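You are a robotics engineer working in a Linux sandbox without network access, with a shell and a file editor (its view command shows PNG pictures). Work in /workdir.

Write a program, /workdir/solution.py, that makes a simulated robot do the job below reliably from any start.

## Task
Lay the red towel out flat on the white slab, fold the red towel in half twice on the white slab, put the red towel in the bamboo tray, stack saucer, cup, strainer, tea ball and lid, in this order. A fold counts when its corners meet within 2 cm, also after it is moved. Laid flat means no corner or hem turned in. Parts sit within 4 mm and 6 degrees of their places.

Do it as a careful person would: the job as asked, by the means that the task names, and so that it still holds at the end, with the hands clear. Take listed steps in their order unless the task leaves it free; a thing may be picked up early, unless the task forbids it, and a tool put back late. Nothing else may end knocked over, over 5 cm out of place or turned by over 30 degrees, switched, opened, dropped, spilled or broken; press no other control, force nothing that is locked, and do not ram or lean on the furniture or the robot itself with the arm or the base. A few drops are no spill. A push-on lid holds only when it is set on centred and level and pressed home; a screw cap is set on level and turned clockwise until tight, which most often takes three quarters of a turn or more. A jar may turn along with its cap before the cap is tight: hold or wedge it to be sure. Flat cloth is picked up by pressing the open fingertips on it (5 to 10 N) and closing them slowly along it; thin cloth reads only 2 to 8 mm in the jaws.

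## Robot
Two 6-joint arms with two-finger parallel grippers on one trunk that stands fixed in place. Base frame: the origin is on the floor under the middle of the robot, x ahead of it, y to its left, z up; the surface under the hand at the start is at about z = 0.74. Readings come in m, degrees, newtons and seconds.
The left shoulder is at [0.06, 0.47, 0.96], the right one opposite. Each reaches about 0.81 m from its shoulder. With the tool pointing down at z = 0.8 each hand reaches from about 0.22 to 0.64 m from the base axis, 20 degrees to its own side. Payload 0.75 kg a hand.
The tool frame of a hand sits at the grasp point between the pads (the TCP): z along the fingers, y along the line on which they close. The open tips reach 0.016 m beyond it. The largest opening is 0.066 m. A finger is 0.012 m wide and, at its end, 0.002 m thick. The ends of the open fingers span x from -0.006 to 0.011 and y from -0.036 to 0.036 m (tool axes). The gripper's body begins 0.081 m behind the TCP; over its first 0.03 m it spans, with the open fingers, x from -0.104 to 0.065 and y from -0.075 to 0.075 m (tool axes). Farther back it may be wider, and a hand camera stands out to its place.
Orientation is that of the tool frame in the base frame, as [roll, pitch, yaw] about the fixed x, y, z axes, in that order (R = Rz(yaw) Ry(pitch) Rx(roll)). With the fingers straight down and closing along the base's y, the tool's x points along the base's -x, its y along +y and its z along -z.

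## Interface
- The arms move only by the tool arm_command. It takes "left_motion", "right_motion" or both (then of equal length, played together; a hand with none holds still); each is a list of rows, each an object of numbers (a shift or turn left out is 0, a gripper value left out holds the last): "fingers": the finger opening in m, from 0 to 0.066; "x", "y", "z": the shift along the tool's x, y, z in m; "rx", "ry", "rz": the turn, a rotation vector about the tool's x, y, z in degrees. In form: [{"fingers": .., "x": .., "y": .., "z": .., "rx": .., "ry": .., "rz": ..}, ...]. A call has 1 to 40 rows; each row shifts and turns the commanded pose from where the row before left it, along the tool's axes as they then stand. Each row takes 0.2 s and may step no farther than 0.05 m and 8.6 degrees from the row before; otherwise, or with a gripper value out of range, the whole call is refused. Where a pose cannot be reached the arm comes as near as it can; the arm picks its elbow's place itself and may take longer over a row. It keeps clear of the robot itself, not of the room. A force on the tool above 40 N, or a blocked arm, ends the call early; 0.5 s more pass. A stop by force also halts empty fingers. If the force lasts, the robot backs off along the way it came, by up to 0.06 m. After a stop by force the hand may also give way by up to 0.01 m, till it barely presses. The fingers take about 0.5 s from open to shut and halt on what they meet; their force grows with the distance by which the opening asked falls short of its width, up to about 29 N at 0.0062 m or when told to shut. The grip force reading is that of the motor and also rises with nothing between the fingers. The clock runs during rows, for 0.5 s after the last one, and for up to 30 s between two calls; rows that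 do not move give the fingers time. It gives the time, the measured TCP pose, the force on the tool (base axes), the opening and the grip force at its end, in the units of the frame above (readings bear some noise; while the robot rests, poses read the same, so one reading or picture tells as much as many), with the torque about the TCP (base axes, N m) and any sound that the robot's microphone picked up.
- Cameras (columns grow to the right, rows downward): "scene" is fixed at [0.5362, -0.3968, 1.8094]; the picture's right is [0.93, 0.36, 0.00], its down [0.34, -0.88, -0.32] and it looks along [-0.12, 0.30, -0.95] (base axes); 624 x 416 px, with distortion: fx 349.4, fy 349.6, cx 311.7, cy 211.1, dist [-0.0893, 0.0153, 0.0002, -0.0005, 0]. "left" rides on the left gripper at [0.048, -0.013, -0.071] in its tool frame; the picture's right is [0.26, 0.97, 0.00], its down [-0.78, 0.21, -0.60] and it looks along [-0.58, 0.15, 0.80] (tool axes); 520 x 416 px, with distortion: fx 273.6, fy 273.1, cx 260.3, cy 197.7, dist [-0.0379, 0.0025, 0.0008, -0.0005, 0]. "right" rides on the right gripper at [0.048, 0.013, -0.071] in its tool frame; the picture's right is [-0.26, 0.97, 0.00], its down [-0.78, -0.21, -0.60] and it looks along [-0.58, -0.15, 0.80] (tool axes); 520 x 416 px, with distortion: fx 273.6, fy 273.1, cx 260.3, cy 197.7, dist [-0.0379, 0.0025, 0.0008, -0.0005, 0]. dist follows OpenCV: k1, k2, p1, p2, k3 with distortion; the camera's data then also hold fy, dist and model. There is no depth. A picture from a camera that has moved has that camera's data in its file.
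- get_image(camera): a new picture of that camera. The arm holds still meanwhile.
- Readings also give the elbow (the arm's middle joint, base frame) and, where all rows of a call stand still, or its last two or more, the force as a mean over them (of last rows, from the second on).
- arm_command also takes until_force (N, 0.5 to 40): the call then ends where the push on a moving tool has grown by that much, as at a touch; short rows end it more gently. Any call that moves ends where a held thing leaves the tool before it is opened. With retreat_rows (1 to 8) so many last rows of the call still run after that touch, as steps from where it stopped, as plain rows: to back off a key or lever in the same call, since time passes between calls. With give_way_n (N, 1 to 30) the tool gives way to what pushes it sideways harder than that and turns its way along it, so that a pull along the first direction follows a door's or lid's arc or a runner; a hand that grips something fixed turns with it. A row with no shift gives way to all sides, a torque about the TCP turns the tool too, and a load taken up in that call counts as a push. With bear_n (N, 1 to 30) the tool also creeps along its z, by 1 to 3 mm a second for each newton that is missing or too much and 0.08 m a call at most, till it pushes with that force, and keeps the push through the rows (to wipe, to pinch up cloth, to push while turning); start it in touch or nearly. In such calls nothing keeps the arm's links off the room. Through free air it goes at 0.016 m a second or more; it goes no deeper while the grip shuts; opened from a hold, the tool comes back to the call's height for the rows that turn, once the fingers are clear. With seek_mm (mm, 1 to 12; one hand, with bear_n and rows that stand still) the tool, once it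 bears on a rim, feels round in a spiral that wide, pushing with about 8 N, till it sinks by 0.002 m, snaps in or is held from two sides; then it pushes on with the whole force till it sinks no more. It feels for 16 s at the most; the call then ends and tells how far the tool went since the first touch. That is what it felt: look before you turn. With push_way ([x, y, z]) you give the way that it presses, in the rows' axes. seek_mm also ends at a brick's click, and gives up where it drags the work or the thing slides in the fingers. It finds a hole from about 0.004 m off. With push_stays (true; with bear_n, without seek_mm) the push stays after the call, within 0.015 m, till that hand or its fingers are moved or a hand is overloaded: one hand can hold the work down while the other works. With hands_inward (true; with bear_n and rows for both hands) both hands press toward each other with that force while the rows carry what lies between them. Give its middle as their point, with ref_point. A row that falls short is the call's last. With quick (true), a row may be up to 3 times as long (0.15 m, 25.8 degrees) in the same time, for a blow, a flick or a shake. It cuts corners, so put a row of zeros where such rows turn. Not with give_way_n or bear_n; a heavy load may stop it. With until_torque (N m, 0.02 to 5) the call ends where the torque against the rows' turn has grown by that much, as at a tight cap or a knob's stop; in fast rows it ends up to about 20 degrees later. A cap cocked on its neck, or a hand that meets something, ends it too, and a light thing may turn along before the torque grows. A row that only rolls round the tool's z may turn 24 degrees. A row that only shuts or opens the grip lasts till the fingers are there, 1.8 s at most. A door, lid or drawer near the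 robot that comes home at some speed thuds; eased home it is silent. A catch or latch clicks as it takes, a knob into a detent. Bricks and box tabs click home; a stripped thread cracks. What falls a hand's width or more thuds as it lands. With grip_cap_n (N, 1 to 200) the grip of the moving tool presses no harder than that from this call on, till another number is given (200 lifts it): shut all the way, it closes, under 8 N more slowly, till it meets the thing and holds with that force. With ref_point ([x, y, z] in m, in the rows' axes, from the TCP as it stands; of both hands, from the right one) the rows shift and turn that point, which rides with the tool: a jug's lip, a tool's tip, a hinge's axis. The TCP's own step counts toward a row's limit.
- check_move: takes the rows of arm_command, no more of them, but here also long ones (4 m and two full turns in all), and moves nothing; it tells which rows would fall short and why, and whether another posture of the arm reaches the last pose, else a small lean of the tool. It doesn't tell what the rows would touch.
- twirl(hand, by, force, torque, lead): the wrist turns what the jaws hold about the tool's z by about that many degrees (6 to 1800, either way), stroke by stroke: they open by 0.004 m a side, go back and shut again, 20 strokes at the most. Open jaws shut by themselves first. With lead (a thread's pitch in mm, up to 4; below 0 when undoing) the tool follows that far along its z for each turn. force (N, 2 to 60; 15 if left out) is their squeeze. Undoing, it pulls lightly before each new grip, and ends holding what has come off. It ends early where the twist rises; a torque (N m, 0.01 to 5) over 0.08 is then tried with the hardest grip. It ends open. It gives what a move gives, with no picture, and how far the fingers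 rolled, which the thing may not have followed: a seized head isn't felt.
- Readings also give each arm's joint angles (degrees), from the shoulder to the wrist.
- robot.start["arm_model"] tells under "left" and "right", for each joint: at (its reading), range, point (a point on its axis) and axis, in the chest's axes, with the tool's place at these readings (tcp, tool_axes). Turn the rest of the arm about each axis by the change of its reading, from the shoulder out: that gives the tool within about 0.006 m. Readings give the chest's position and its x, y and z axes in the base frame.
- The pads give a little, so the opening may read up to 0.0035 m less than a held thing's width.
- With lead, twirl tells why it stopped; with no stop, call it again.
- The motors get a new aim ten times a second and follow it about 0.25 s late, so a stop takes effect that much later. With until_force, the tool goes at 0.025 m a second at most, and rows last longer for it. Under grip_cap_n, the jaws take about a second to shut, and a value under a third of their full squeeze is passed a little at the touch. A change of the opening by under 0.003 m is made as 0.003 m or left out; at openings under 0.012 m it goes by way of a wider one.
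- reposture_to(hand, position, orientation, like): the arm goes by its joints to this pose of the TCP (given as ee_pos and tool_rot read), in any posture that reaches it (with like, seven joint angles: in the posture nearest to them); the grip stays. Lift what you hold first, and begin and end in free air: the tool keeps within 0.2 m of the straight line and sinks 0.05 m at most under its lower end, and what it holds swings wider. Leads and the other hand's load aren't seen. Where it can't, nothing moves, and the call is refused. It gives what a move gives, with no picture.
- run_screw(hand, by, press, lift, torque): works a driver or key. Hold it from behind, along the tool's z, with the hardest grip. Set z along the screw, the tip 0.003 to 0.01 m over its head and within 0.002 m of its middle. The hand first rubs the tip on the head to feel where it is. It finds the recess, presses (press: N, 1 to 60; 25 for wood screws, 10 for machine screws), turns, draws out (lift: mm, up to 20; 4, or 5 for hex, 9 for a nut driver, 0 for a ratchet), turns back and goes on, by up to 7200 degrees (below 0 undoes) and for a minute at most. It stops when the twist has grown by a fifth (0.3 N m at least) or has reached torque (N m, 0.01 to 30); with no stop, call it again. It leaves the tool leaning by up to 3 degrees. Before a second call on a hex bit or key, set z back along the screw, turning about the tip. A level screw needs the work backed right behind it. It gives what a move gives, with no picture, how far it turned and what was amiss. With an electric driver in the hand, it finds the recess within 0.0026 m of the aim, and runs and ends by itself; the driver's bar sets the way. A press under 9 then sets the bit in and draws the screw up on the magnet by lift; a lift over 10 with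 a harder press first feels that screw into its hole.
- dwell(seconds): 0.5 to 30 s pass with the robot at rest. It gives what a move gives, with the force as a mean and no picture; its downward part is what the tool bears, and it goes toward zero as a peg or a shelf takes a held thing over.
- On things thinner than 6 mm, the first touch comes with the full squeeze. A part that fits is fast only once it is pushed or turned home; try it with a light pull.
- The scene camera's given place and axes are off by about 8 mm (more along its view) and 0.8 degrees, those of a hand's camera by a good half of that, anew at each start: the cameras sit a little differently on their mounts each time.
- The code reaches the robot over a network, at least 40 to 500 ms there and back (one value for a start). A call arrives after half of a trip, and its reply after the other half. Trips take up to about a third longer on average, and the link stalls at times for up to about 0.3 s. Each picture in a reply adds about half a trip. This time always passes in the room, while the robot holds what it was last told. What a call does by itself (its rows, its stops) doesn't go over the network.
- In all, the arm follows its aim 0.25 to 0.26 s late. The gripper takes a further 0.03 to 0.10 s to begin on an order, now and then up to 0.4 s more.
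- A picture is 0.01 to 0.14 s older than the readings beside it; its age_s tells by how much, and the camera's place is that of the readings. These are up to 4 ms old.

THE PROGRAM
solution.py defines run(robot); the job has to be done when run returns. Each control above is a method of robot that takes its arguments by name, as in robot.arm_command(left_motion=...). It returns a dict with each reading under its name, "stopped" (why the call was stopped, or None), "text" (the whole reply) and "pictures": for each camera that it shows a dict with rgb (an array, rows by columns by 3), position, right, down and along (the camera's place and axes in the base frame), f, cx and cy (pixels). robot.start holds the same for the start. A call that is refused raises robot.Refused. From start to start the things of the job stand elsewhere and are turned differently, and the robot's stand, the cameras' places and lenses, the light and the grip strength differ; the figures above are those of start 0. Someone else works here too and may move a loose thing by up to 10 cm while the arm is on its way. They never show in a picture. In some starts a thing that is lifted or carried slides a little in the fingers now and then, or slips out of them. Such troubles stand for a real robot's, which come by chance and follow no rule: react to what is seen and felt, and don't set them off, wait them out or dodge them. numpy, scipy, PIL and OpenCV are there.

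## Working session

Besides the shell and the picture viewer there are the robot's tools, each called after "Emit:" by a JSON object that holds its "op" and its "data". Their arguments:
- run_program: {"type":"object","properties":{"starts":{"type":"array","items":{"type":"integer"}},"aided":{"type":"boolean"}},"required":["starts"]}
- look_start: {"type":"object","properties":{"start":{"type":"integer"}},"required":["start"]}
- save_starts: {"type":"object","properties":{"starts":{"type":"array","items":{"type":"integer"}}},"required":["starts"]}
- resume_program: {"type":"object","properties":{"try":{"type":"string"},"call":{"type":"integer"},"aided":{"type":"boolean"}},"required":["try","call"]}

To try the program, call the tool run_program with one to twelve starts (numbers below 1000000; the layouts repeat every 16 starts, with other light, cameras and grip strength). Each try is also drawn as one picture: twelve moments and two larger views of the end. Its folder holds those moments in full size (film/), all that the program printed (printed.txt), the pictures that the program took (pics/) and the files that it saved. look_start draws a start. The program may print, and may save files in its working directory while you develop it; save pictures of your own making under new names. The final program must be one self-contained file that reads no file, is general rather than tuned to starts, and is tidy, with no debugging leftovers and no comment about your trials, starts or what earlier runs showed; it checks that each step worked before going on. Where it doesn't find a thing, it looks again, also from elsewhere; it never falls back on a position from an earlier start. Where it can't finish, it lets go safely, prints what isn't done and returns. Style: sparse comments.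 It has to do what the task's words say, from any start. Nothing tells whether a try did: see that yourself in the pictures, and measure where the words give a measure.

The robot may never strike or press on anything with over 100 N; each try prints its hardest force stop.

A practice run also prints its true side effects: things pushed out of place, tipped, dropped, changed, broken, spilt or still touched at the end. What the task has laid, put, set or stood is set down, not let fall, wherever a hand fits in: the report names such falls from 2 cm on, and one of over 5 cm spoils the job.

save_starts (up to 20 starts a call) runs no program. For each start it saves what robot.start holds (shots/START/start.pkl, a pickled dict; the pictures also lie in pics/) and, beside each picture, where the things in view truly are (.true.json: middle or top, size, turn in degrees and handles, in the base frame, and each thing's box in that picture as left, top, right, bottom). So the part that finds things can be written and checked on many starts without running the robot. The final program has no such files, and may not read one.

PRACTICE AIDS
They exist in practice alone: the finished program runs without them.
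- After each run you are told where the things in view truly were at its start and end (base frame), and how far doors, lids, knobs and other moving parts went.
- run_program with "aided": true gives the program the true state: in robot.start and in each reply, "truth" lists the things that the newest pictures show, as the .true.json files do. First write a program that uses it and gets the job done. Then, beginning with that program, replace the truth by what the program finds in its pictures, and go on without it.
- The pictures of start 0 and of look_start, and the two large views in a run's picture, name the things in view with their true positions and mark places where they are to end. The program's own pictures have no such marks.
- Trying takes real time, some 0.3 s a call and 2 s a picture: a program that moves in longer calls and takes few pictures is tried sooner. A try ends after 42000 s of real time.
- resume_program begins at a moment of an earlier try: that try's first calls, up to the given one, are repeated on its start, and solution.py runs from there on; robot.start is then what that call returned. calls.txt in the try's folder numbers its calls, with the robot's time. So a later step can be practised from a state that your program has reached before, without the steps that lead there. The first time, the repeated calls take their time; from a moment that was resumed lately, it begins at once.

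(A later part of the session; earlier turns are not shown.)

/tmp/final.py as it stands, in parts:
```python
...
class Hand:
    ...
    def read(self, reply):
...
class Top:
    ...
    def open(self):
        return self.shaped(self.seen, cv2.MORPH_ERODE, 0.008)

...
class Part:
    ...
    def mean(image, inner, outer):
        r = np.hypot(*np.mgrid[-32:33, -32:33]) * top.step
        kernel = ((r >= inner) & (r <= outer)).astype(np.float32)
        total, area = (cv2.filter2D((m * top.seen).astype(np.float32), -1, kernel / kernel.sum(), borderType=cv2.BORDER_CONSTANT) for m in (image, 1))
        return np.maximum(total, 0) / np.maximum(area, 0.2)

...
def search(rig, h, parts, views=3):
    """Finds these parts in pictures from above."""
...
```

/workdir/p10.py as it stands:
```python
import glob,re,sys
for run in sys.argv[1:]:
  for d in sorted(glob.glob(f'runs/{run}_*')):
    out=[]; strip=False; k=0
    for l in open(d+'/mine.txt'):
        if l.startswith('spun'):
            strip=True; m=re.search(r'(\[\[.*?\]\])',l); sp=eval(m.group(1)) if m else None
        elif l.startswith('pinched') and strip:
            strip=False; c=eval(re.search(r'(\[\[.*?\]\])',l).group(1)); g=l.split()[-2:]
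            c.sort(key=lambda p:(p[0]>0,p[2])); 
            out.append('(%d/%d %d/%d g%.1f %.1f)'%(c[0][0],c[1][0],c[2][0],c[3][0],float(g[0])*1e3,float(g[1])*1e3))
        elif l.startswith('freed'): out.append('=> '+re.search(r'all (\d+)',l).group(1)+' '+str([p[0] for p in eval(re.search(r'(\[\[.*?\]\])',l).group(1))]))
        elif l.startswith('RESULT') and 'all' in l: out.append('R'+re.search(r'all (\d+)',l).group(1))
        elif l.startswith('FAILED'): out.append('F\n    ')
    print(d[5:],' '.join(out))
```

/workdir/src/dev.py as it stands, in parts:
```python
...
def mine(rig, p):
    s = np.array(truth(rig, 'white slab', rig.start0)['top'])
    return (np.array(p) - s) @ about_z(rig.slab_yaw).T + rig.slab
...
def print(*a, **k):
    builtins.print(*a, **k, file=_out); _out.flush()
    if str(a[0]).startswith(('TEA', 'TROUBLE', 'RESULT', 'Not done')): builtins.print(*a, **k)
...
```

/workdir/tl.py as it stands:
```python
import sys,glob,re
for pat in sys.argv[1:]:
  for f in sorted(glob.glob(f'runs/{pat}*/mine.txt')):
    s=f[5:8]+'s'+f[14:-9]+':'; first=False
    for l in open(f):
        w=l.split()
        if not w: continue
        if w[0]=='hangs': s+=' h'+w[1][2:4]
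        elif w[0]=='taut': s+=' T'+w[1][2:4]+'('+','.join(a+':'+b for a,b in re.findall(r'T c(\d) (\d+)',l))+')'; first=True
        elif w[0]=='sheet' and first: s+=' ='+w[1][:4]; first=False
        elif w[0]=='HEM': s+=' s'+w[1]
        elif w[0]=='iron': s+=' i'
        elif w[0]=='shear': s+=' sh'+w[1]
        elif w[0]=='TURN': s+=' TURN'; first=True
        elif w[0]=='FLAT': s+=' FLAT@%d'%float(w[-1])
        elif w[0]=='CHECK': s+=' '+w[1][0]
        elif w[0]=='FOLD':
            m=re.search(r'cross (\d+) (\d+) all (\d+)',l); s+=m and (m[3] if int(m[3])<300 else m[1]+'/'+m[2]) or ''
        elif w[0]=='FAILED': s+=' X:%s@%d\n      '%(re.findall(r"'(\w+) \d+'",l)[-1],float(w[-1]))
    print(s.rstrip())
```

```bash
cd /workdir; python3 tl.py 188; grep -h -E "^(freed|evened|patted|CHECK|FOLD)" runs/188_start1{28,29,32,35,38}/mine.txt | cut -c1-150
```

```text
188s128: h43 T40(0:27,2:20) h44 T42(0:27,2:24) T33(0:26,1:15) =0.82 s6 s6 s2 s0 i i sh-6(-6) FLAT@359 T5/5 T16 T14 T9
188s129: h43 T37(3:27,1:48) h42 T42(3:3,1:47) T32(0:33,1:46) =0.69 s6 s2 s2 s2 s3 TURN =0.85 s6 s1 s1 s2 i i sh-9(-3) sh-6(-2) FLAT@499 T10/4 T23 T19 T11
188s130: h42 T42(2:11,0:7) T29(2:12,3:29) =0.80 s6 s4 s5 i i sh-7(-3) sh-2(-1) FLAT@284 T6/8 X:take_middle@531
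       TURN =0.84 s6 s1 i s2 i i sh4(2) sh0(-0) sh-0(-1) FLAT@790 T8/9 X:take_middle@1042
       X:put_towel_away@1044
188s131: h40 T43(0:19,2:44) T31(3:25,2:43) =0.90 s6 s1 s3 TURN =0.84 s6 s6 s2 i i i i sh-2(-1) s2 s0 i i i i sh0(2) sh-5(-3) s1 i i i s2 i i i s1 i i i i sh3(1) sh-2(-3) FLAT@875 F4/3 X:folded@903
       X:put_towel_away@905
188s132: h44 T43(2:20,0:22) T32(2:19,3:11) =0.87 s6 s1 s1 s2 i s1 s2 i i s2 i TURN =0.90 s6 s1 i i sh-2(1) FLAT@551 T2/10 T21 T21 T13
188s133: h45 T41(0:27,2:35) T24(0:23,3:17) =0.71 X:flatten@176
       h34 T30(0:19,2:20) h32 T32(0:19,2:56) h36 T38(0:20,2:57) h45 T42(0:21,2:33) T34(3:17,2:33) =0.85 s6 s2 s3 s2 TURN =0.88 s6 i i i i sh-0(-0) sh-4(-4) FLAT@772 T4/6 F81 X:folded@876
       X:put_towel_away@879
188s134: h37 T41(0:24,2:51) T33(0:24,1:16) =1.00 i i sh-3(-2) s3 X:lean@224
       h43 T43(3:26,1:22) T33(0:17,1:23) =0.98 i s1 i s2 s3 i i sh-2(0) FLAT@564 T7/5 T17 T15 T9
188s135: h43 T42(0:29,2:26) T32(3:20,2:26) =0.80 s6 s1 i i sh10(10) sh2(5) sh2(5) FLAT@311 T6/6 F96 X:folded@461
       h43 T40(2:15,0:51) h45 T43(2:15,0:4) T33(2:15,3:14) =0.97 s1 s0 i i sh-6(-2) FLAT@732 T16/12 F29 X:folded@929
       X:put_towel_away@931
188s136: h44 T43(0:19,2:14) T33(3:7,2:14) =0.85 s6 s6 s1 i s1 i i i sh4(5) sh-1(0) FLAT@377 T3/5 T17 T15 T10
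188s137: h42 T43(0:34,2:30) T31(3:24,2:30) =0.83 s1 s1 s3 TURN =0.89 s6 i i i i sh0(-6) sh-6(-9) FLAT@425 F6/11 X:folded@456
       TURN =0.91 s6 s1 i i sh-5(-2) FLAT@609 T8/4 T20 T16 T13
188s138: h22 h45 T43(2:18,0:17) T34(2:20,3:24) =0.66 s6 TURN =0.50 X:flatten@303
       h42 T36(1:35,3:6) h38 T39(1:33,3:19) h45 T43(1:23,3:19) T32(2:11,3:19) =0.87 s6 i s1 i i sh-3(-2) FLAT@689 T8/21 X:ease@882
       X:put_towel_away@893
188s139: h43 T43(0:27,2:17) T33(0:26,1:20) =0.80 s6 s1 X:flatten@192
       h45 T43(0:29,2:18) T35(3:3,2:17) =1.04 s3 TURN =0.88 s6 s2 i i i i sh1(-2) sh-4(-5) FLAT@542 T2/8 X:take_middle@799
       X:put_towel_away@801
CHECK True [[0, -1, -1, -1, -1, -1, -1], [3, 6, 4, 6, 6, 6, 6]]
FOLD t=390 pairs 391 390 cross 5 5 all 394 [[68, 197, 1], [67, -194, 1], [66, -197, 5], [66, 193, 3]]
freed t=498 pairs 7 13 cross 4 10 all 16 [[-176, 68, 3], [-170, 65, 2], [-160, 68, 1], [-173, 67, 5]] hands [20, -57, 68] [27, 45, 74] 0.0499 0.0506
CHECK True [[4, 6, 7, 7, 6, 4, 4], [4, 3, 4, 1, 2, 4, 2]]
FOLD t=505 pairs 7 13 cross 4 10 all 16 [[-96, 68, 3], [-90, 65, 2], [-80, 68, 1], [-93, 67, 5]]
evened t=531 pairs 5 8 cross 8 9 all 14 [[-179, 65, 4], [-174, 64, 3], [-165, 65, 1], [-171, 65, 6]] hands [-565, -338, 288] [27, 0, 77] 0.0659 0.0502
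CHECK True [[8, 10, 8, 6, 6, 6, 7], [4, 2, 3, 2, 1, 3, 3]]
FOLD t=535 pairs 5 8 cross 8 9 all 14 [[-99, 66, 4], [-94, 65, 3], [-85, 67, 1], [-91, 66, 6]]
patted t=546 pairs 6 9 cross 7 9 all 14 [[-1, 1, 5], [4, -1, 3], [13, 2, 1], [6, 0, 6]] hands [-378, -412, 295] [15, -13, 57] 0.0659 0.0203
CHECK True [[9, 9, 8, 8, 7, 7, 6], [1, 1, 1, 1, 0, 1, 0]]
FOLD t=581 pairs 2 8 cross 6 7 all 9 [[-102, 65, 13], [-101, 65, 11], [-95, 67, 7], [-96, 64, 14]]
CHECK True [[5, 5, 5, 4, 5, 5, 3], [6, 8, 8, 8, 10, 8, 8]]
FOLD t=529 pairs 388 389 cross 10 4 all 390 [[66, 196, 10], [66, -192, 2], [63, -194, 1], [69, 195, 1]]
freed t=592 pairs 23 5 cross 9 15 all 23 [[-163, 101, 13], [-144, 101, 1], [-159, 98, 3], [-161, 102, 4]] hands [12, -52, 66] [33, 53, 73] 0.05 0.05
CHECK True [[5, 3, 2, 0, 1, 1, 1], [5, 8, 8, 8, 7, 6, 8]]
FOLD t=599 pairs 23 5 cross 9 15 all 23 [[-97, 65, 13], [-78, 69, 1], [-92, 64, 3], [-95, 67, 4]]
evened t=625 pairs 19 3 cross 9 15 all 19 [[-159, 85, 13], [-145, 88, 1], [-159, 83, 3], [-161, 86, 4]] hands [-569, -342, 286] [29, 1, 77] 0.0659 0.0
CHECK True [[7, 6, 3, 1, 3, 4, 5], [4, 5, 6, 7, 6, 7, 9]]
FOLD t=629 pairs 19 3 cross 9 15 all 19 [[-95, 67, 13], [-81, 71, 1], [-95, 65, 3], [-96, 67, 4]]
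patted t=639 pairs 18 3 cross 7 15 all 18 [[2, 0, 11], [17, 4, 1], [3, -2, 3], [3, 1, 4]] hands [-361, -457, 293] [16, -16, 57] 0.0659 0.0198
CHECK True [[9, 9, 9, 8, 7, 7, 7], [6, 5, 5, 5, 5, 5, 4]]
FOLD t=676 pairs 11 3 cross 7 7 all 11 [[-97, 66, 17], [-92, 67, 7], [-97, 64, 9], [-99, 67, 10]]
CHECK True [[1, 0, 0, -3, 0, 1, -1], [4, 5, 6, 6, 6, 4, 4]]
FOLD t=582 pairs 387 386 cross 2 10 all 388 [[63, -194, 5], [68, 193, 1], [65, 194, 10], [64, -192, 6]]
freed t=697 pairs 16 16 cross 5 15 all 21 [[-163, 62, 2], [-177, 56, 7], [-168, 67, 12], [-158, 63, 1]] hands [21, -57, 64] [30, 48, 73] 0.05 0.0502
CHECK True [[3, 4, 4, 4, 4, 1, -2], [2, 4, 7, 6, 5, 6, 3]]
FOLD t=704 pairs 16 16 cross 5 15 all 21 [[-84, 62, 2], [-98, 56, 7], [-90, 68, 12], [-79, 64, 1]]
evened t=730 pairs 16 13 cross 5 17 all 21 [[-169, 53, 2], [-182, 46, 10], [-168, 55, 13], [-164, 54, 1]] hands [-567, -338, 283] [27, 0, 79] 0.0659 0
CHECK True [[8, 9, 7, 5, 5, 4, 2], [6, 2, 5, 6, 6, 6, 2]]
FOLD t=734 pairs 16 13 cross 5 17 all 21 [[-86, 68, 2], [-99, 61, 10], [-85, 70, 13], [-81, 68, 1]]
patted t=745 pairs 16 12 cross 5 17 all 21 [[8, 6, 2], [-4, -1, 10], [10, 8, 12], [13, 6, 1]] hands [-402, -371, 293] [16, -11, 57] 0.0659 0.0197
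CHECK True [[9, 10, 8, 5, 6, 5, 4], [7, 2, 3, 4, 5, 8, 7]]
FOLD t=782 pairs 10 13 cross 2 12 all 13 [[-90, 70, 9], [-97, 64, 14], [-88, 69, 20], [-89, 70, 7]]
CHECK True [[1, 3, 3, 1, 1, 2, 3], [5, 6, 4, 7, 6, 6, 6]]
FOLD t=342 pairs 387 389 cross 6 6 all 393 [[66, 196, 1], [65, -191, 6], [66, -197, 5], [70, 192, 1]]
freed t=455 pairs 23 12 cross 82 84 all 96 [[-176, 62, 1], [-154, 69, 3], [-192, -4, 17], [-197, -15, 15]] hands [22, -56, 70] [26, 49, 76] 0.05 0.05
CHECK False [[4, 4, 16, 19, 17, 9, -1], [2, 7, 14, 23, 28, 35, 36]]
FOLD t=462 pairs 23 12 cross 82 84 all 96 [[-83, 80, 1], [-61, 84, 3], [-106, 15, 17], [-112, 4, 15]]
CHECK True [[1, 1, 1, 1, 3, 1, 1], [6, 8, 7, 8, 6, 3, 5]]
FOLD t=765 pairs 384 391 cross 16 12 all 394 [[58, -194, 19], [64, 190, 8], [62, 200, 1], [67, -191, 6]]
freed t=922 pairs 18 10 cross 12 29 all 29 [[-161, 68, 1], [-157, 86, 5], [-180, 67, 7], [-172, 65, 1]] hands [22, -62, 66] [27, 45, 76] 0.0504 0.0504
CHECK False [[14, 14, 14, 10, 9, 4, 1], [5, 9, 11, 14, 16, 20, 18]]
FOLD t=929 pairs 18 10 cross 12 29 all 29 [[-86, 57, 1], [-84, 75, 5], [-105, 55, 7], [-98, 53, 1]]
CHECK True [[2, 3, 5, 5, 5, 3, 4], [5, 8, 8, 8, 10, 8, 9]]
FOLD t=719 pairs 380 391 cross 8 21 all 391 [[63, -192, 8], [59, 188, 20], [67, 197, 3], [67, -194, 1]]
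```

```bash
cd /workdir; python3 p10.py 188; grep -B12 -A12 "Traceback" runs/188_start138/mine.txt | tail -45 | cut -c1-200; grep -E "drifted|shut \[|^pinched|^spun" runs/188_start130/mine.txt | cut -c1-220 | head -48
```

```text
188_start128 (-181/-176 175/178 g3.8 3.4) (-174/-169 177/181 g4.0 4.2) => 16 [-176, -170, -160, -173] R9
188_start129 (-175/-176 172/170 g3.6 3.6) => 23 [-163, -144, -159, -161] R11
188_start130 (-173/-167 183/181 g1.8 2.2) (-168/-163 179/178 g1.8 3.2) (-170/-165 178/177 g1.8 3.4) (-173/-168 181/179 g1.3 3.6) (-170/-166 179/179 g1.8 3.0) F
     (-173/-171 186/179 g2.4 2.5) (-174/-173 181/177 g2.4 3.4) (-176/-173 178/173 g1.8 4.5) (-173/-172 185/177 g1.9 3.2) (-173/-171 179/171 g3.2 3.2) F
     F
     R378
188_start131 F
     F
     R392
188_start132 (-165/-167 187/185 g2.7 2.7) (-172/-174 177/175 g3.2 4.2) => 21 [-163, -177, -168, -158] R13
188_start133 F
     (-177/-176 179/180 g2.7 3.8) => 81 [-206, -201, -166, -172] F
     F
     R81
188_start134 F
     (-179/-176 181/178 g2.9 3.2) (-183/-181 176/173 g2.9 2.9) (-166/-163 168/165 g1.8 2.2) (-165/-162 161/158 g2.2 4.0) (-158/-156 160/156 g4.0 4.3) => 17 [-171, -171, -157, -170] R10
188_start135 (-175/-172 184/177 g3.2 2.9) (-170/-167 179/172 g2.9 3.6) => 96 [-176, -154, -192, -197] F
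     (-185/-174 177/177 g3.4 2.3) (-180/-170 178/176 g1.9 3.6) (-174/-164 176/175 g2.9 3.6) => 29 [-161, -157, -180, -172] F
     F
     R29
188_start136 (-176/-178 178/175 g3.2 3.8) => 17 [-181, -165, -176, -180] R11
188_start137 F
     (-178/-172 174/171 g3.5 4.5) => 20 [-177, -165, -179, -185] R12
188_start138 F
     (-176/-168 179/177 g3.9 3.4) (-174/-166 177/174 g3.9 3.3) (-170/-164 179/176 g4.0 3.6) F
     F
     R25
188_start139 F
     (-168/-166 179/181 g3.1 3.1) (-161/-159 179/182 g2.8 3.1) (-162/-160 179/182 g3.4 3.4) (-163/-161 177/180 g1.7 3.6) (-160/-159 178/180 g2.0 3.4) F
     F
     R358
  pinch left [0.5843 0.0676] tilt 23 down [ 3.  -1.6  2.8] shut [ 5.5 -1.7  5.9] gap 0.0024 32.8 (0.0024, 32.8) t 67.5
  pinch right [0.3458 0.009 ] tilt 0 down [1.1 1.1 3.6] shut [3.3 0.1 2. ] gap 0.0025 33.1 (0.0025, 33.1) t 105.0
  pinch right [ 0.4052 -0.0738] tilt 0 down [-2.3 -1.   1.6] shut [-0.4  5.8  3.8] gap 0.0025 32.6 (0.003, 7.6) t 141.5
   shut [(0.0021, 33.1), (0.0022, 33.1)]
pinched t=297 pairs 389 391 cross 232 232 all 455 [[-114, 196, 1], [-114, -193, 4], [118, -196, 1], [119, 194, 1]] hands [0, -166, 1] [2, 168, 2] 0.0021 0.0022
spun t=332 pairs 388 391 cross 5 7 all 395 [[197, 63, 5], [-190, 66, 8], [-197, 67, 6], [194, 67, 5]]
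   drifted [(0.012, np.float64(8.3), array([-2.2, -3.4, -1.4])), (0.0144, np.float64(10.4), array([ 3.8, -1.2,  0.4]))]
   shut [(0.0022, 10.1), (0.0022, 33.1)]
pinched t=351 pairs 349 357 cross 2 7 all 357 [[181, 54, 5], [-167, 76, 8], [-173, 78, 6], [183, 56, 4]] hands [-1, -52, 6] [2, 46, 9] 0.0018 0.0022
spun t=378 pairs 386 393 cross 2 6 all 393 [[194, 65, 5], [-193, 65, 8], [-198, 66, 6], [195, 67, 4]]
   drifted [(0.0133, np.float64(5.2), array([-5. , -4.5, -1.5])), (0.0137, np.float64(10.2), array([ 3. , -3.2,  0.3]))]
   shut [(0.0018, 32.8), (0.0032, 32.7)]
pinched t=395 pairs 342 347 cross 2 6 all 347 [[178, 61, 5], [-163, 81, 8], [-168, 83, 6], [179, 64, 4]] hands [-4, -54, 6] [-1, 43, 10] 0.0018 0.0032
spun t=421 pairs 384 389 cross 2 6 all 389 [[196, 66, 5], [-189, 69, 8], [-194, 70, 6], [195, 68, 4]]
   drifted [(0.0143, np.float64(8.2), array([-0.6, -3.7, -1.2])), (0.0133, np.float64(13.1), array([ 0.8, -1.3,  0.2]))]
   shut [(0.0018, 33.2), (0.004, 5.4)]
pinched t=438 pairs 343 348 cross 2 5 all 348 [[177, 64, 5], [-165, 75, 8], [-170, 77, 6], [178, 66, 4]] hands [0, -52, 6] [-1, 45, 8] 0.0018 0.0034
spun t=465 pairs 383 388 cross 2 6 all 388 [[193, 68, 5], [-190, 69, 8], [-195, 71, 6], [192, 69, 4]]
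   drifted [(0.0139, np.float64(7.1), array([-1.1, -6.2, -1.5])), (0.0139, np.float64(13.7), array([ 4.3, -1.5,  0.3]))]
   shut [(0.0013, 32.9), (0.0036, 32.4)]
pinched t=480 pairs 347 354 cross 2 6 all 354 [[179, 65, 5], [-168, 79, 8], [-173, 80, 6], [181, 67, 4]] hands [0, -56, 6] [1, 45, 9] 0.0013 0.0036
spun t=506 pairs 381 387 cross 2 6 all 387 [[191, 70, 5], [-190, 68, 8], [-195, 70, 6], [192, 73, 4]]
   drifted [(0.0143, np.float64(5.8), array([-1.9, -6.2, -1.4])), (0.0133, np.float64(12.0), array([ 3.9, -1.1,  0.5]))]
   shut [(0.0018, 33.5), (0.003, 32.9)]
pinched t=522 pairs 345 350 cross 2 5 all 350 [[179, 63, 5], [-166, 76, 8], [-170, 78, 6], [179, 66, 4]] hands [-1, -55, 6] [0, 49, 10] 0.0018 0.003
   shut [(0.0029, 7.7), (0.004, 10.0)]
pinched t=591 pairs 340 347 cross 12 7 all 347 [[-6, 163, 31], [-17, -176, 7], [-23, -178, 7], [-6, 168, 20]] hands [1, -144, 1] [1, 142, 2] 0.0022 0.0034
   shut [(0.0043, 3.0), (0.0021, 33.3)]
pinched t=620 pairs 321 356 cross 36 4 all 356 [[-31, 142, 24], [-25, -178, 4], [-28, -182, 3], [-15, 174, 21]] hands [-2, -132, 1] [-1, 133, 2] 0.0022 0.0021
   shut [(0.0021, 33.2), (0.0022, 32.6)]
pinched t=803 pairs 397 391 cross 233 236 all 459 [[116, 199, 1], [117, -198, 1], [-119, -195, 9], [-117, 196, 6]] hands [-2, -167, 2] [-1, 170, 3] 0.0021 0.0022
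spun t=839 pairs 395 391 cross 7 9 all 395 [[199, 67, 1], [-196, 68, 1], [-195, 67, 10], [196, 66, 7]]
   drifted [(0.0118, np.float64(5.6), array([-2.1, -4.7, -1.5])), (0.0139, np.float64(9.1), array([ 1.3, -1.5,  0.3]))]
   shut [(0.0024, 33.0), (0.0025, 33.3)]
pinched t=855 pairs 360 352 cross 9 9 all 360 [[186, 58, 1], [-173, 91, 1], [-171, 89, 10], [179, 58, 8]] hands [-1, -54, 6] [-2, 46, 10] 0.0024 0.0025
spun t=881 pairs 395 388 cross 8 10 all 395 [[197, 69, 1], [-199, 67, 1], [-196, 66, 11], [191, 68, 7]]
   drifted [(0.0137, np.float64(7.0), array([ 0.6, -6.8, -1.9])), (0.0137, np.float64(10.2), array([3.4, 0.6, 0.2]))]
   shut [(0.0024, 32.6), (0.004, 4.7)]
pinched t=900 pairs 356 350 cross 7 10 all 356 [[181, 68, 1], [-174, 81, 1], [-173, 80, 11], [177, 67, 7]] hands [0, -54, 7] [-2, 47, 12] 0.0024 0.0034
spun t=926 pairs 395 389 cross 7 10 all 395 [[198, 69, 1], [-197, 68, 1], [-195, 67, 11], [194, 69, 7]]
   drifted [(0.0132, np.float64(9.0), array([ 1.3, -4.2, -1.4])), (0.0132, np.float64(12.0), array([ 1.6, -1.1,  0.1]))]
   shut [(0.0018, 32.8), (0.0053, 5.4)]
pinched t=946 pairs 353 346 cross 7 10 all 353 [[178, 71, 1], [-176, 76, 1], [-173, 75, 11], [173, 70, 7]] hands [1, -54, 6] [-2, 46, 9] 0.0018 0.0045
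spun t=971 pairs 396 390 cross 7 10 all 396 [[197, 68, 1], [-199, 67, 1], [-196, 66, 11], [193, 67, 7]]
   drifted [(0.0127, np.float64(8.1), array([-1. , -3.7, -1.4])), (0.0133, np.float64(10.0), array([ 4.5, -2.9,  0.3]))]
   shut [(0.0019, 33.0), (0.005, 5.6)]
pinched t=990 pairs 359 349 cross 10 10 all 359 [[185, 60, 1], [-173, 75, 1], [-172, 74, 11], [177, 61, 7]] hands [-1, -53, 6] [0, 45, 11] 0.0019 0.0032
spun t=1016 pairs 390 380 cross 10 10 all 390 [[197, 68, 1], [-193, 74, 1], [-191, 72, 11], [189, 70, 7]]
```

```bash
cd /workdir; cat > p13.py <<'E'
import glob,re,sys,numpy as np
R=[]
for d in sorted(glob.glob('runs/1[78]*_*')):
    try: L=open(d+'/mine.txt').read().split('\n')
    except: continue
    for i,l in enumerate(L):
        if l.startswith('   drifted'):
            s=l.replace('np.float64','').replace('array','').split(' ',4)[4]
            try: dr=eval(s)
            except: continue
            p=next((x for x in L[i:i+4] if x.startswith('pinched')),None)
            dn=[x for x in L[i-4:i] if x.startswith('   down')]
            sp=next((x for x in L[i::-1] if x.startswith('spun')),None)
            if not p or not sp or len(dn)<2: continue
            m=re.search(r'hands (\[.*?\]) (\[.*?\]) (\S+) (\S+)',p)
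            if not m: continue
            c=np.array(eval(re.search(r'(\[\[.*?\]\])',sp)[1]))
            R.append((d[5:],[dr[0][1],dr[1][1]],[dr[0][2],dr[1][2]],[float(m[3])*1e3,float(m[4])*1e3],c[:,1].mean(),c[:,0].mean(),[float(x.split()[-1]) for x in dn]))
print(len(R))
import collections
print(collections.Counter(r[0][:3] for r in R))
for k,name in enumerate(('left','right')):
    g=np.array([r[3][k] for r in R]); ok=g>(2.5,3.45)[k]
    print(name,'pass',ok.mean().round(2))
    for lab,v in (('force',[r[1][k] for r in R]),('dx',[r[2][k][0] for r in R]),('dy',[r[2][k][1] for r in R]),('dz',[r[2][k][2] for r in R]),('cy',[r[4] for r in R]),('cx',[r[5] for r in R]),('tilt',[r[6][k] for r in R])):
        v=np.array(v); o=np.argsort(v); 
        print('  ',lab,' '.join('%.1f:%.2f'%(v[p].mean(),ok[p].mean()) for p in np.array_split(o,6)))
E
python3 p13.py; grep -n -A8 "FAIL\|failed\|Trouble" runs/188_start138/mine.txt | tail -20 | cut -c1-250; grep -n "does not reach" runs/18[0-9]_*/mine.txt | cut -c1-260
```

```text
168
Counter({'181': 58, '188': 36, '174': 25, '173': 18, '172': 13, '177': 6, '180': 3, '175': 2, '176': 2, '178': 2, '170': 1, '171': 1, '179': 1})
left pass 0.74
   force 4.2:0.75 6.2:0.82 7.3:0.71 8.3:0.75 9.0:0.64 10.1:0.75
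   dx -4.2:0.68 -2.8:0.64 -2.1:0.82 -1.3:0.82 -0.6:0.71 0.5:0.75
   dy -6.5:0.68 -5.2:0.75 -4.4:0.75 -3.9:0.79 -3.3:0.75 -1.9:0.71
   dz -1.9:0.50 -1.1:0.82 -0.9:0.75 -0.6:0.75 -0.3:0.93 0.3:0.68
   cy 64.5:0.71 65.5:0.86 66.2:0.82 66.9:0.68 68.4:0.82 72.1:0.54
   cx -4.5:0.79 -1.2:0.79 -0.4:0.68 0.1:0.82 0.8:0.68 2.3:0.68
   tilt 31.9:0.89 32.0:0.68 32.0:0.68 32.0:0.75 32.9:0.79 33.0:0.64
right pass 0.46
   force 6.1:0.46 8.7:0.54 9.8:0.50 10.6:0.36 11.4:0.50 13.0:0.43
   dx -0.4:0.46 0.9:0.25 1.7:0.68 2.4:0.39 3.3:0.46 4.5:0.54
   dy -3.7:0.29 -2.2:0.68 -1.5:0.39 -0.7:0.46 0.1:0.46 1.7:0.50
   dz -0.8:0.29 -0.2:0.57 0.1:0.54 0.2:0.46 0.4:0.39 1.2:0.54
   cy 64.5:0.39 65.5:0.46 66.2:0.57 66.9:0.46 68.4:0.54 72.1:0.36
   cx -4.5:0.50 -1.2:0.54 -0.4:0.36 0.1:0.57 0.8:0.46 2.3:0.36
   tilt 31.2:0.57 32.0:0.46 32.0:0.43 32.0:0.46 32.0:0.43 32.0:0.43
45:FAILED Slip() ['flatten 1593'] 303.3
46-   tray [ 0.36   -0.5079  0.7583] -95.5 0.78
47-   tray [ 0.3597 -0.518   0.7583] -95.5 0.88
48-  [flatten #43 t=310] [[367, -308, 11], [364, 70, 29], [321, 72, 3], [496, -256, 1]] open 0.48 top 0.769
49-   sheet 0.505 yaw 10 [120. 109. 106. 110.] [162.   4.  70.  59.] [19.  8. 14. 33.] [141.  15.] 152
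50-  pinch right [ 0.5077 -0.235 ] tilt 0 down [-0.1 -0.8  0.1] shut [2.2 0.2 2. ] gap 0.002 23.3 (0.002, 23.3) t 325.7
51-  hangs 0.423 T 0.418
52-   end [ 0.3074 -0.0087] T c1 65
53-  pinch left [ 0.3175 -0.0282] tilt 0 down [ 2.8 -3.   3. ] shut [ 4.2 -2.1  0.2] gap 0.0033 23.1 (0.0033, 23.1) t 359.9
--
150:FAILED Trouble('the left hand does not reach [ 0.32 -0.19  0.75]') ['second_fold 1729', 'leave_standing 1177', 'move 1070', 'poses 1064', 'ease 184'] 882.7
151:FAILED Trouble('it did not come out neatly folded') ['put_towel_away 2306'] 893.6
152-Not done: folding the towel into the tray (it did not come out neatly folded).
153-   tray [ 0.36   -0.5079  0.7583] -95.5 0.77
154-   tray [ 0.3596 -0.518   0.7583] -96.0 0.89
155-   tray [ 0.428  -0.3113  0.7583] 7.0 0.87
156-   tray [ 0.4287 -0.3137  0.7583] 6.5 0.84
157-RESULT t=920 pairs 25 3 cross 11 24 all 25 [[107, 219, 1], [100, 230, 23], [112, 232, 2], [111, 229, 1]]
runs/188_start134/mine.txt:31:FAILED Trouble('the left hand does not reach [0.61 0.05 0.74]') ['flatten 1588', 'smooth 1549', 'sweep_out 1411', 'sweep 1396', 'pose 1390', 'lean 175'] 224.0
runs/188_start138/mine.txt:150:FAILED Trouble('the left hand does not reach [ 0.32 -0.19  0.75]') ['second_fold 1729', 'leave_standing 1177', 'move 1070', 'poses 1064', 'ease 184'] 882.7
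```

```bash
cd /workdir; cat src/flat.py
```

```text
# ---------------------------------------------------------------- laying the towel flat

DIAGONAL = float(np.hypot(LONG, SHORT))
BLUNT = np.array([113.0, 120, 120, 113])
SKEW = -0.004       # lengthens the packet's lowest layer, which always lands a little slack


def lane(rig):
    """Where the middle between the hands keeps clear of the tea things."""
    return min(rig.slab[1] - 0.02, rig.border - 0.25, 0.02)


def near_hem(rig):
    return max(rig.slab[0] - 0.195, 0.275)


def end_of(rig, top, way):
    """The cloth's farthest point that way with room for a hand, and the way into the cloth from there."""
    cloth = top.points
    free = cloth[has_room(rig, cloth)]
    if not len(free):
        raise Slip
    point = free[np.argmax(free @ way)]
    return point, unit(cloth[np.linalg.norm(cloth - point, axis=1) < 0.045].mean(0) - point)


def straddling(rig, h, p, inward):
    """A pose with the fingertips level, on both sides of the line from p inward as nearly as the arm can."""
    p = at(p, rig.table)
    off = wrap(heading(inward) - h.bearing(p), 180)
    for share in np.linspace(1, 0, 10):
        yaw = h.bearing(p) + share * off
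        tilt = h.tilt_for(p, yaw)
        if tilt is not None and abs(tilt) <= (20 if share else 46):
            return p, tool(yaw, tilt)
    raise Slip


def take_open_corner(rig, top):
    """Grips a corner that lies open to view. Gives the hand, or None."""
    def handy(c, h):
        return has_room(rig, c.point) and dist(c.point + BITE * c.inward, h.shoulder) < 0.69

    for guess in [c for c in find_corners(top) if handy(c, nearer_hand(rig, c.point))][:3]:
        h = nearer_hand(rig, guess.point)
        park(rig, [other(rig, h)])
        for c in find_corners(hover(rig, {h: guess.point + BITE * guess.inward})[h]):
            if c.flaw < 1.2 and handy(c, h):
                if pinch(rig, {h: straddling(rig, h, c.point + (BITE + c.ear / 2) * c.inward, c.inward)}):
                    return h
                let_go(rig, [h])
                break


def take_end(rig, h, guess, way):
    """Grips the cloth at its farthest point that way."""
    for bite in (BITE, BITE + 0.01, BITE + 0.02):
        for _ in range(4):
            point, inward = end_of(rig, hover(rig, {h: guess})[h], way)
            guess, moved = point, dist(point, guess)
            if moved < 0.03:
                break
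        print('   end', point[:2], from_corner(rig, point)) #D
        if pinch(rig, {h: straddling(rig, h, point + bite * inward, inward)}):
            return
        let_go(rig, [h])
    raise Slip


def take_near_end(rig, top):
    way = unit([-1.0, -0.2, 0])
    point = end_of(rig, top, way)[0]
    h = nearer_hand(rig, point)
    park(rig, [other(rig, h)])
    take_end(rig, h, point, way)
    return h


def take_top_layer(rig, top):
    """Grips the top layer near the packet's open corner. Gives the hand, or None."""
    point, inward = end_of(rig, top, direction(30))
    spot = point + 0.056 * inward
    h, in_tray = nearer_hand(rig, spot), rig.slab[1] - spot[1] > 0.33
    return h if Ridge(rig, spot, h.bearing(spot) - 90, {h: 0.0}).peel(0.004 + 0.006 * in_tray) else None


def hang_length(rig, h):
    """How far the towel hangs down from this hand, as the other hand sees it."""
    watcher = other(rig, h)
    rig.go({watcher: carry(watcher, [0.36, 0.4 * watcher.side, rig.table + 0.24], 35, -100 * watcher.side)})
    view, drops = rig.look(watcher), np.arange(0.1, 0.5, 0.003)
    pixels = view.pixels(h.tip - drops[:, None, None] * UP + np.arange(-0.12, 0.12, 0.003)[:, None] * direction(0))
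    red = (redness(sample(view.rgb.astype(np.float32), pixels) / view.white) > 0.25) & view.within(pixels)
    patches, count = ndimage.label(ndimage.binary_dilation(ndimage.binary_opening(red), iterations=3))
    return drops[(patches == 1 + np.bincount(patches.ravel())[1:].argmax()).any(1)].max() if count else 0.0


def trail(rig, h):
    """Lets the towel hang out from the hand, and draws its tail out on the table. Gives its length, the tail's likely place and its way."""
    near = np.array([nearest_x(rig) + 0.02, min(-0.14 * h.side, rig.border - 0.06), rig.table])
    far = at([near[0] + 0.235, min(near[1] + 0.3 * h.side, rig.border - 0.08)], rig.table)
    draw(rig, [{h: carry(h, p, tilt)} for p, tilt in ((at(h.tip, max(h.tip[2], rig.table + 0.15)), 15),
                                                      (at((h.tip + near) / 2, rig.table + 0.47), 35), (near + 0.49 * UP, 45))])
    length = np.clip(hang_length(rig, h) + 0.02, 0.22, DIAGONAL - BITE)
    print('  hangs %.3f' % length, lowest(rig, h)) #D
    draw(rig, [{h: carry(h, near + share * (far - near) + (length - sunk) * UP, tilt)} for share, sunk, tilt in
               ((0, -0.02, 45), (0.32, 0.025, 40), (0.74, 0.1, 35), (1, 0.18, 30))], step=0.02)
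    return length, near + np.interp(length, (0.22, 0.35), (0.55, 0.37)) * (far - near), unit(near - far)


def abreast(rig, x, height, width, tilt):
    return {h: carry(h, [x, lane(rig) + h.side * width / 2, rig.table + height], tilt, -50 * h.side) for h in rig.hands}


def stretch(rig, height, least, most, by_way_of=()):
    """Draws the towel taut between the hands. Gives their distance."""
    x = nearest_x(rig) + 0.275
    raised = {h: carry(h, at(h.tip, max(h.tip[2], rig.table + 0.14)), 10) for h in rig.hands}
    draw(rig, [raised] + [abreast(rig, x - back, height + rise, least, tilt) for back, rise, tilt in (*by_way_of, (0, 0, 35))], step=0.025)
    for width in np.arange(least + 0.02, most + 0.001, 0.02):
        draw(rig, [abreast(rig, x, height, width, 35)], step=0.006, free=False)
        if width - dist(rig.left.tip, rig.right.tip) > 0.014:
            break
    print('  taut %.3f' % dist(rig.left.tip, rig.right.tip), held_corners(rig)) #D
    return dist(rig.left.tip, rig.right.tip)


def swing_down(rig, x, height, width):
    """Swings the towel that hangs from this height onto the table so that it trails, and draws it toward the robot up to x."""
    draw(rig, [abreast(rig, x + 0.24, height + rise, width, 35) for rise in (0.015, 0)], rest=4)
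    draw(rig, [abreast(rig, x + ahead, height - drop, width, tilt) for ahead, drop, tilt in
               ((0.31, -0.003, 35), (0.375, -0.006, 35), (0.26, 0.055, 30), (0.165, 0.145, 20), (0.115, 0.2, 15))], step=0.15, turn=20, quick=True)
    draw(rig, [abreast(rig, x + ahead, low, width + 0.004, tilt) for ahead, low, tilt in ((0.05, 0.04, 10), (0, 0.013, 3))], step=0.018)


def take_diagonal(rig, h):
    """Hung up by any point, the towel has a corner lowest. The hands take that in turn till they hold a diagonal, and lay it down."""
    for turn in range(6):
        length, tail, way = trail(rig, h)
        if length < 0.32:
            put_down_at = carry(h, at(h.tip, rig.table + 0.03))
            draw(rig, [{h: put_down_at}])
            let_go(rig, [h])
            tail = end_of(rig, stand_back(rig), way)[0]
            h = nearer_hand(rig, tail - [0, 0.08 * h.side, 0])
            take_end(rig, h, tail, way)
            continue
        take_end(rig, other(rig, h), tail, way)
        width = stretch(rig, 0.27, 0.34 if length > 0.4 else 0.26, 0.44, ((0.19, -0.06, 20), (0.25, 0.03, 25)))
        draw(rig, [abreast(rig, nearest_x(rig) + ahead, height, width - 0.01, tilt) for ahead, height, tilt in
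                   ((0.315, 0.23, 35), (0.235, 0.16, 30), (0.075, 0.05, 10), (0.015, 0.015, 0))], step=0.02)
        if width > DIAGONAL - 0.06 - 0.012 * turn:
            return
        let_go(rig, [h])
        park(rig, [h])
        h = other(rig, h)
    raise Slip


def peak_way(h):
    return unit([1.0, 0.6 * h.side, 0])


def take_long_edge(rig):
    """Laid down by its diagonal the towel has two peaks. The stripes tell the upper one, which the hand on its side takes."""
    top = overview(rig)
    middle = at((rig.left.tip + rig.right.tip) / 2, top.origin[2])
    peaks = {h: end_of(rig, top, peak_way(h))[0] for h in rig.hands}
    hems = {h: peaks[h] - other(rig, h).tip for h in rig.hands}
    cloth = top.points[top.points[:, 0] > middle[0] + 0.035]
    left, right = (h.side * np.cross(hems[h], cloth - peaks[h])[:, 2] > 0 for h in rig.hands)
    if min(np.sum(left & ~right), np.sum(right & ~left)) * top.step ** 2 > 0.0048:
        overlap, stripes = cloth[left & right], [top.grain(cloth[flap])[0] for flap in (left & ~right, right & ~left)]
    else:
        overlap, stripes = middle + np.mgrid[0.05:0.125:0.002, -0.045:0.045:0.002, 0:1].reshape(3, -1).T, [*map(heading, hems.values())]
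    h = rig.hands[np.argmin(np.abs(wrap(top.grain(overlap)[0] - np.array(stripes), 90)))]
    let_go(rig, [h])
    take_end(rig, h, peaks[h], peak_way(h))


def lay_out(rig):
    swing_down(rig, near_hem(rig) + 0.025, 0.297, stretch(rig, 0.33, 0.28, 0.38) - 0.011)
    let_go(rig, rig.hands)


def sweep(rig, h, origin, yaw, pin, path, gap):
    """One hand holds the towel down at pin while this one's fingertips graze it along the same threads.

    Places are (way from origin toward yaw, way to this hand's side, height)."""
    holder = other(rig, h)

    def pose(hand, place, lift=0.0):
        p = at(origin + place[0] * direction(yaw) + place[1] * direction(yaw + 90 * h.side), rig.table + place[2] + lift)
        p[:2] = max(p[0], 0.272), min(p[1], rig.border - 0.035)
        if hand is holder:
            return p, hand.lean(p, 0.3 * hand.bearing(p) - 63 * hand.side, 30), gap if pin[0] == 0 else 0.036
        along_hem = path[0][0] == path[1][0]
        R = tool(yaw - 90 * h.side, np.interp(place[1], (0.04, 0.19), (25, -10))) if along_hem else tool(yaw + 25 * h.side)
        return p, h.ease(p, R, 2), gap

    rig.go({holder: pose(holder, pin, 0.08), h: pose(h, path[0], 0.08)})
    rig.go({holder: pose(holder, pin), h: pose(h, path[0], 0.012)}, step=0.014, free=False)
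    rig.go({holder: pose(holder, pin)}, rest=1, press=9)
    rig.go({h: [pose(h, place) for place in path]}, step=0.012, free=False)
    print('  swept', h.name, len(path), ((holder.tip - pose(holder, pin)[0]) * 1000).round(1), ((h.tip - h.goal[0]) * 1000).round(1)) #D
    rig.go({holder: pose(holder, pin, 0.08), h: pose(h, path[-1], 0.08)})


def sweep_out(rig, sheet, k, height):
    """Sweeps along the long hem over corner k, out over the left (4) or right side (5), or out over the near hem (6)."""
    print('  HEM', k) #D
    if k < 4:
        side = 3 if k in (0, 3) else 1
        (middle, way), inside, end = sheet.lines[side], 0.026 * (2 - side), LONG / 2 + max(sheet.lack[side], 0) / 2 + 0.01
        if side == 1:
            middle, way = sheet.lines[3][0] - sheet.depth * direction(heading(sheet.lines[3][1]) - 90), sheet.lines[3][1]
        sweep(rig, rig.hands[k // 2], middle, heading(way) - 90, (inside, -0.13, 0), [(inside, 0.02 * side, height), (inside, end, height)], 0.036)
    elif k < 6:
        sweep(rig, rig.hands[k - 4], sheet.middle, sheet.yaw, (0, -0.12, 0), [(0, 0.06, height), (0, LONG / 2 + sheet.waist[1] / 2, height)], OPEN)
    else:
        (middle, way), start = sheet.lines[3], min(2 * (SHORT - sheet.depth) + 0.028, 0.09)
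        sweep(rig, other(rig, nearer_hand(rig, middle)), middle, heading(way) - 90, (-0.026, -0.012, 0), [(start - SHORT, 0, height), (0.005 - SHORT, 0, height)], 0.06)


def inward_at(points, k):
    return unit(unit(points[k - 1] - points[k]) + unit(points[k - 3] - points[k]))


def close_corners(rig, guesses, pairs=((0, 3), (1, 2))):
    """Where the corners lie as seen from close by, and their angles: a curled or tucked one is blunt."""
    points, angles = guesses.copy(), np.full(4, 180.0)
    for pair in pairs:
        tops = hover(rig, {h: guesses[k] + 0.015 * inward_at(guesses, k) for h, k in zip(rig.hands, pair)})
        for h, k in zip(rig.hands, pair):
            for line in sorted(tops[h].outlines(), key=len)[-1:]:
                end = int(np.argmin(line @ inward_at(guesses, k) + (np.linalg.norm(line - guesses[k], axis=1) > 0.045)))
                meeting = Corner(tops[h], line, end).point
                points[k] = meeting if dist(meeting, line[end]) < 0.02 else line[end]
                angles[k] = ndimage.minimum_filter1d(angles_of(line, 24), 11, mode='wrap')[end]
    t = truth(rig, reply=rig.seen); c = t and mine(rig, t['own_corners']) #D
    print('   angles', angles.round().tolist(), t and [((d - p) * 1000).round().astype(int).tolist() for p in points for d in [min(c, key=lambda d: dist(d, p))]]) #D
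    return points, angles


def iron(rig, points, pair):
    """Strokes two corners flat with the outer fingertips, and bends them back against their curl."""
    def poses(*path):
        goals = {}
        for h, k in zip(rig.hands, pair):
            inward = inward_at(points, k)
            R = h.ease(points[k], tool(heading(inward) + 90 * h.side))
            goals[h] = [(at(points[k] + (inside + gap / 2) * inward, rig.table + height), R, gap) for inside, height, gap in path]
        return goals

    rig.go(poses((0.04, 0.06, 0.05), (0.04, 0.012, 0.05)))
    rig.settle(rig.hands)
    rig.go(poses((0.024, 0.006, 0.05), (0.012, 0.003, 0.05), (0.005, 0.001, 0.05)), step=0.006, free=False)
    print('   iron', [((h.tip - h.goal[0]) * 1000).round(1) for h in rig.hands]) #D
    rig.go(poses((0.005, 0, 0.05), (0.005, 0, 0.05), (0.015, 0, 0.04)), press=2.5)
    rig.go(poses((0.015, 0.05, 0.04)), step=0.015)


def unskew(rig, points, skew):
    """Draws the towel out along its shorter diagonal, which is 2 * skew short of the one from the far left corner."""
    ends = dict(zip(rig.hands, (1, 3) if skew > 0 else (0, 2)))

    def poses(out, height):
        spots = {h: points[k] + 0.032 * inward_at(points, k) + out * unit(points[k] - points[k - 2]) for h, k in ends.items()}
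        return {h: (*carry(h, at(p, rig.table + height)), 0.012) for h, p in spots.items()}

    for height, step in ((0.06, 0.03), (0.012, 0.03), (0, 0.005)):
        rig.go(poses(0, height), step=step, free=height > 0)
    rig.go(poses(0, 0), rest=1, press=3)
    before = dist(rig.left.tip, rig.right.tip)
    for out in abs(skew) / 2 + np.arange(0.001, 0.012, 0.0012):
        rig.go(poses(out, 0), step=0.002, rest=1, press=3)
        if dist(rig.left.tip, rig.right.tip) - before > abs(skew) + 0.002:
            break
    print('   drawn %.1f of %.1f' % ((dist(rig.left.tip, rig.right.tip) - before) * 1000, out * 2000)); rig.look(None, 'drawn'); skew_now(rig, 'held', None) #D
    rig.go({h: (h.tip + 0.06 * UP,) for h in rig.hands}, step=0.015)


def square_up(rig, sheet):
    """Slides the towel to where both hands can work on it. Gives it as it lies then."""
    middle, yaw, _ = edge_between(*sheet.corners[[0, 3]])
    goal = at([near_hem(rig) + SHORT, lane(rig)], middle[2])
    if abs(yaw) > 11:
        slide(rig, (middle, yaw), (goal, 0.0), {h: (-0.11, 0.13 * h.side) for h in rig.hands}, 0.04)
        return Sheet(stand_back(rig))
    return pull(rig, sheet, goal - middle) if dist(middle, goal) > 0.035 else sheet


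def onto_slab(rig, sheet):
    if abs(sheet.yaw) > 11 or abs(sheet.middle[0] - near_hem(rig) - SHORT / 2) > 0.035:
        sheet = square_up(rig, sheet)
    for _ in range(2):
        spots = (sheet.corners - rig.slab) @ about_z(rig.slab_yaw)
        room = at(np.array(SLAB) / 2 - 0.004, 1)
        shift = np.maximum(-room - spots.min(0), 0) + np.minimum(room - spots.max(0), 0)
        shift[1] = min(shift[1], rig.border - 0.015 - sheet.corners[:, 1].max())
        if np.linalg.norm(shift) > 0.007:
            sheet = pull(rig, sheet, shift)
    return sheet


def lies_open(points, angles):
    short = np.tile([SHORT, LONG], 2) - np.linalg.norm(points - np.roll(points, -1, 0), axis=1)
    print('   short', (short * 1000).round()) #D
    return np.all(angles <= BLUNT) and short.max() < 0.013


def touch_up(rig, sheet):
    """Irons the corners of a towel that lies nearly flat, and draws it square. Gives the corners and their angles."""
    points, angles = close_corners(rig, sheet.corners)
    for sharp in (0, 107, 109):
        if np.all(angles <= BLUNT + [0, 18, 18, 0]) and angles[1:3].max() > sharp:
            iron(rig, points, (1, 2))
            points, angles = close_corners(rig, points, ((1, 2), (0, 3)))
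    if lies_open(points, angles):
        iron(rig, points, (0, 3))
        for pulls_left in (2, 1, 0):
            points, angles = close_corners(rig, points)
            skew = (dist(points[0], points[2]) - dist(points[1], points[3])) / 2 - SKEW
            skew_now(rig, 'shear', skew + SKEW) #D
            if abs(skew) < 0.003 or not pulls_left:
                break
            unskew(rig, points, skew)
    return points, angles


def smooth(rig):
    """Sweeps out the worst corner or side, ever closer to the table, for as long as that helps. Gives the flat towel's corners, or None."""
    before, vain, patience, last = np.full(7, np.inf), np.zeros(7, int), [1, 2, 2, 1, 1, 1, 2], None
    for steps_left in range(9, -1, -1):
        sheet = Sheet(stand_back(rig))
        if sheet.share < (0.58 if last is None else 0.68) or abs(sheet.lack[3]) > 0.1:
            break
        sheet = onto_slab(rig, sheet) if sheet.share > 0.955 else square_up(rig, sheet)
        flaws = np.maximum(sheet.lack, 0) + 0.5 * sheet.dents
        faults = np.r_[flaws + np.roll(flaws, 1) + 0.001 * np.maximum(sheet.angles - 105, 0), [2 * sheet.waist[1]] * 2, 8 * (SHORT - 0.006 - sheet.depth)]
        if sheet.share > 0.955 and sheet.lack.max() < 0.025 and sheet.dents.max() < 0.022 and max(sheet.waist) < 0.013:
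            points, angles = touch_up(rig, sheet)
            if lies_open(points, angles):
                overview(rig) #D
                return points
            if any(angles[k] > BLUNT[k] and vain[k] + (k == last) >= patience[k] for k in range(4)):
                break
            faults[:4] += 0.06 * (angles > BLUNT)
        if last is not None:
            vain[last] += faults[last] > 0.8 * before[last]
        worth = faults * [0.7, 1, 1, 0.7, 1, 1, 1] * (vain < patience) * 0.7 ** vain
        last, before = int(worth.argmax()), faults
        if worth[last] < 0.45 * faults.max() or vain.sum() > 3 or not steps_left:
            break
        sweep_out(rig, sheet, last, 0.0008 if vain[last] else 0.002)


def turn_over(rig, sheet, folded=False):
    """Lays the towel out anew by its far hem. Folds and pleats fall out, and what was tucked under comes to lie on top."""
    points = close_corners(rig, sheet.corners, [(0, 3)])[0]
    ridge = across(rig, *(points[k] + 0.034 * unit(points[j] - points[k]) for k, j in ((0, 1), (3, 2))))
    print('TURN') #D
    if folded:
        ridge.tighten(-0.015)
        if not ridge.peel(0.002):
            raise Slip
    else:
        ridge.take()
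    ridge.lead([(0, 0.04, 0), (-0.03, 0.15, 20), (-0.06, 0.25, 40)], 0.022)
    ridge.lay([0.348, lane(rig)], 180.0, 0.23, (52, 31, 20, ROLL))
    ridge.release()


def strip_in(top):
    """The towel, if it lies folded once."""
    box = box_of(top)
    side = max(box[1] - box[0], box[2] - box[1], key=np.linalg.norm)
    strip = Sheet(top, STRIP, wrap(heading(side) + 115, 180) - 25)
    return strip if 0.85 < strip.share < 1.2 and np.abs(strip.lack).max() < 0.045 else None


def flatten(rig, folded):
    top = stand_back(rig)
    strip = folded and strip_in(top)
    if strip:
        if abs(strip.yaw) > 15:
            strip = turn_strip(rig, strip, at([near_hem(rig) + 0.15, lane(rig)], rig.table), 0.0)
        turn_over(rig, strip, True)
    elif Sheet(top).share < 0.9 or not folded:
        take_diagonal(rig, folded and take_top_layer(rig, top) or take_open_corner(rig, top) or take_near_end(rig, top))
        take_long_edge(rig)
        lay_out(rig)
    for turns_left in range(3, -1, -1):
        corners = smooth(rig)
        if corners is not None:
            return corners
        sheet = Sheet(stand_back(rig))
        if sheet.share < 0.66 or abs(sheet.lack[3]) > 0.07 or not turns_left:
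            raise Slip
        turn_over(rig, square_up(rig, sheet))
```

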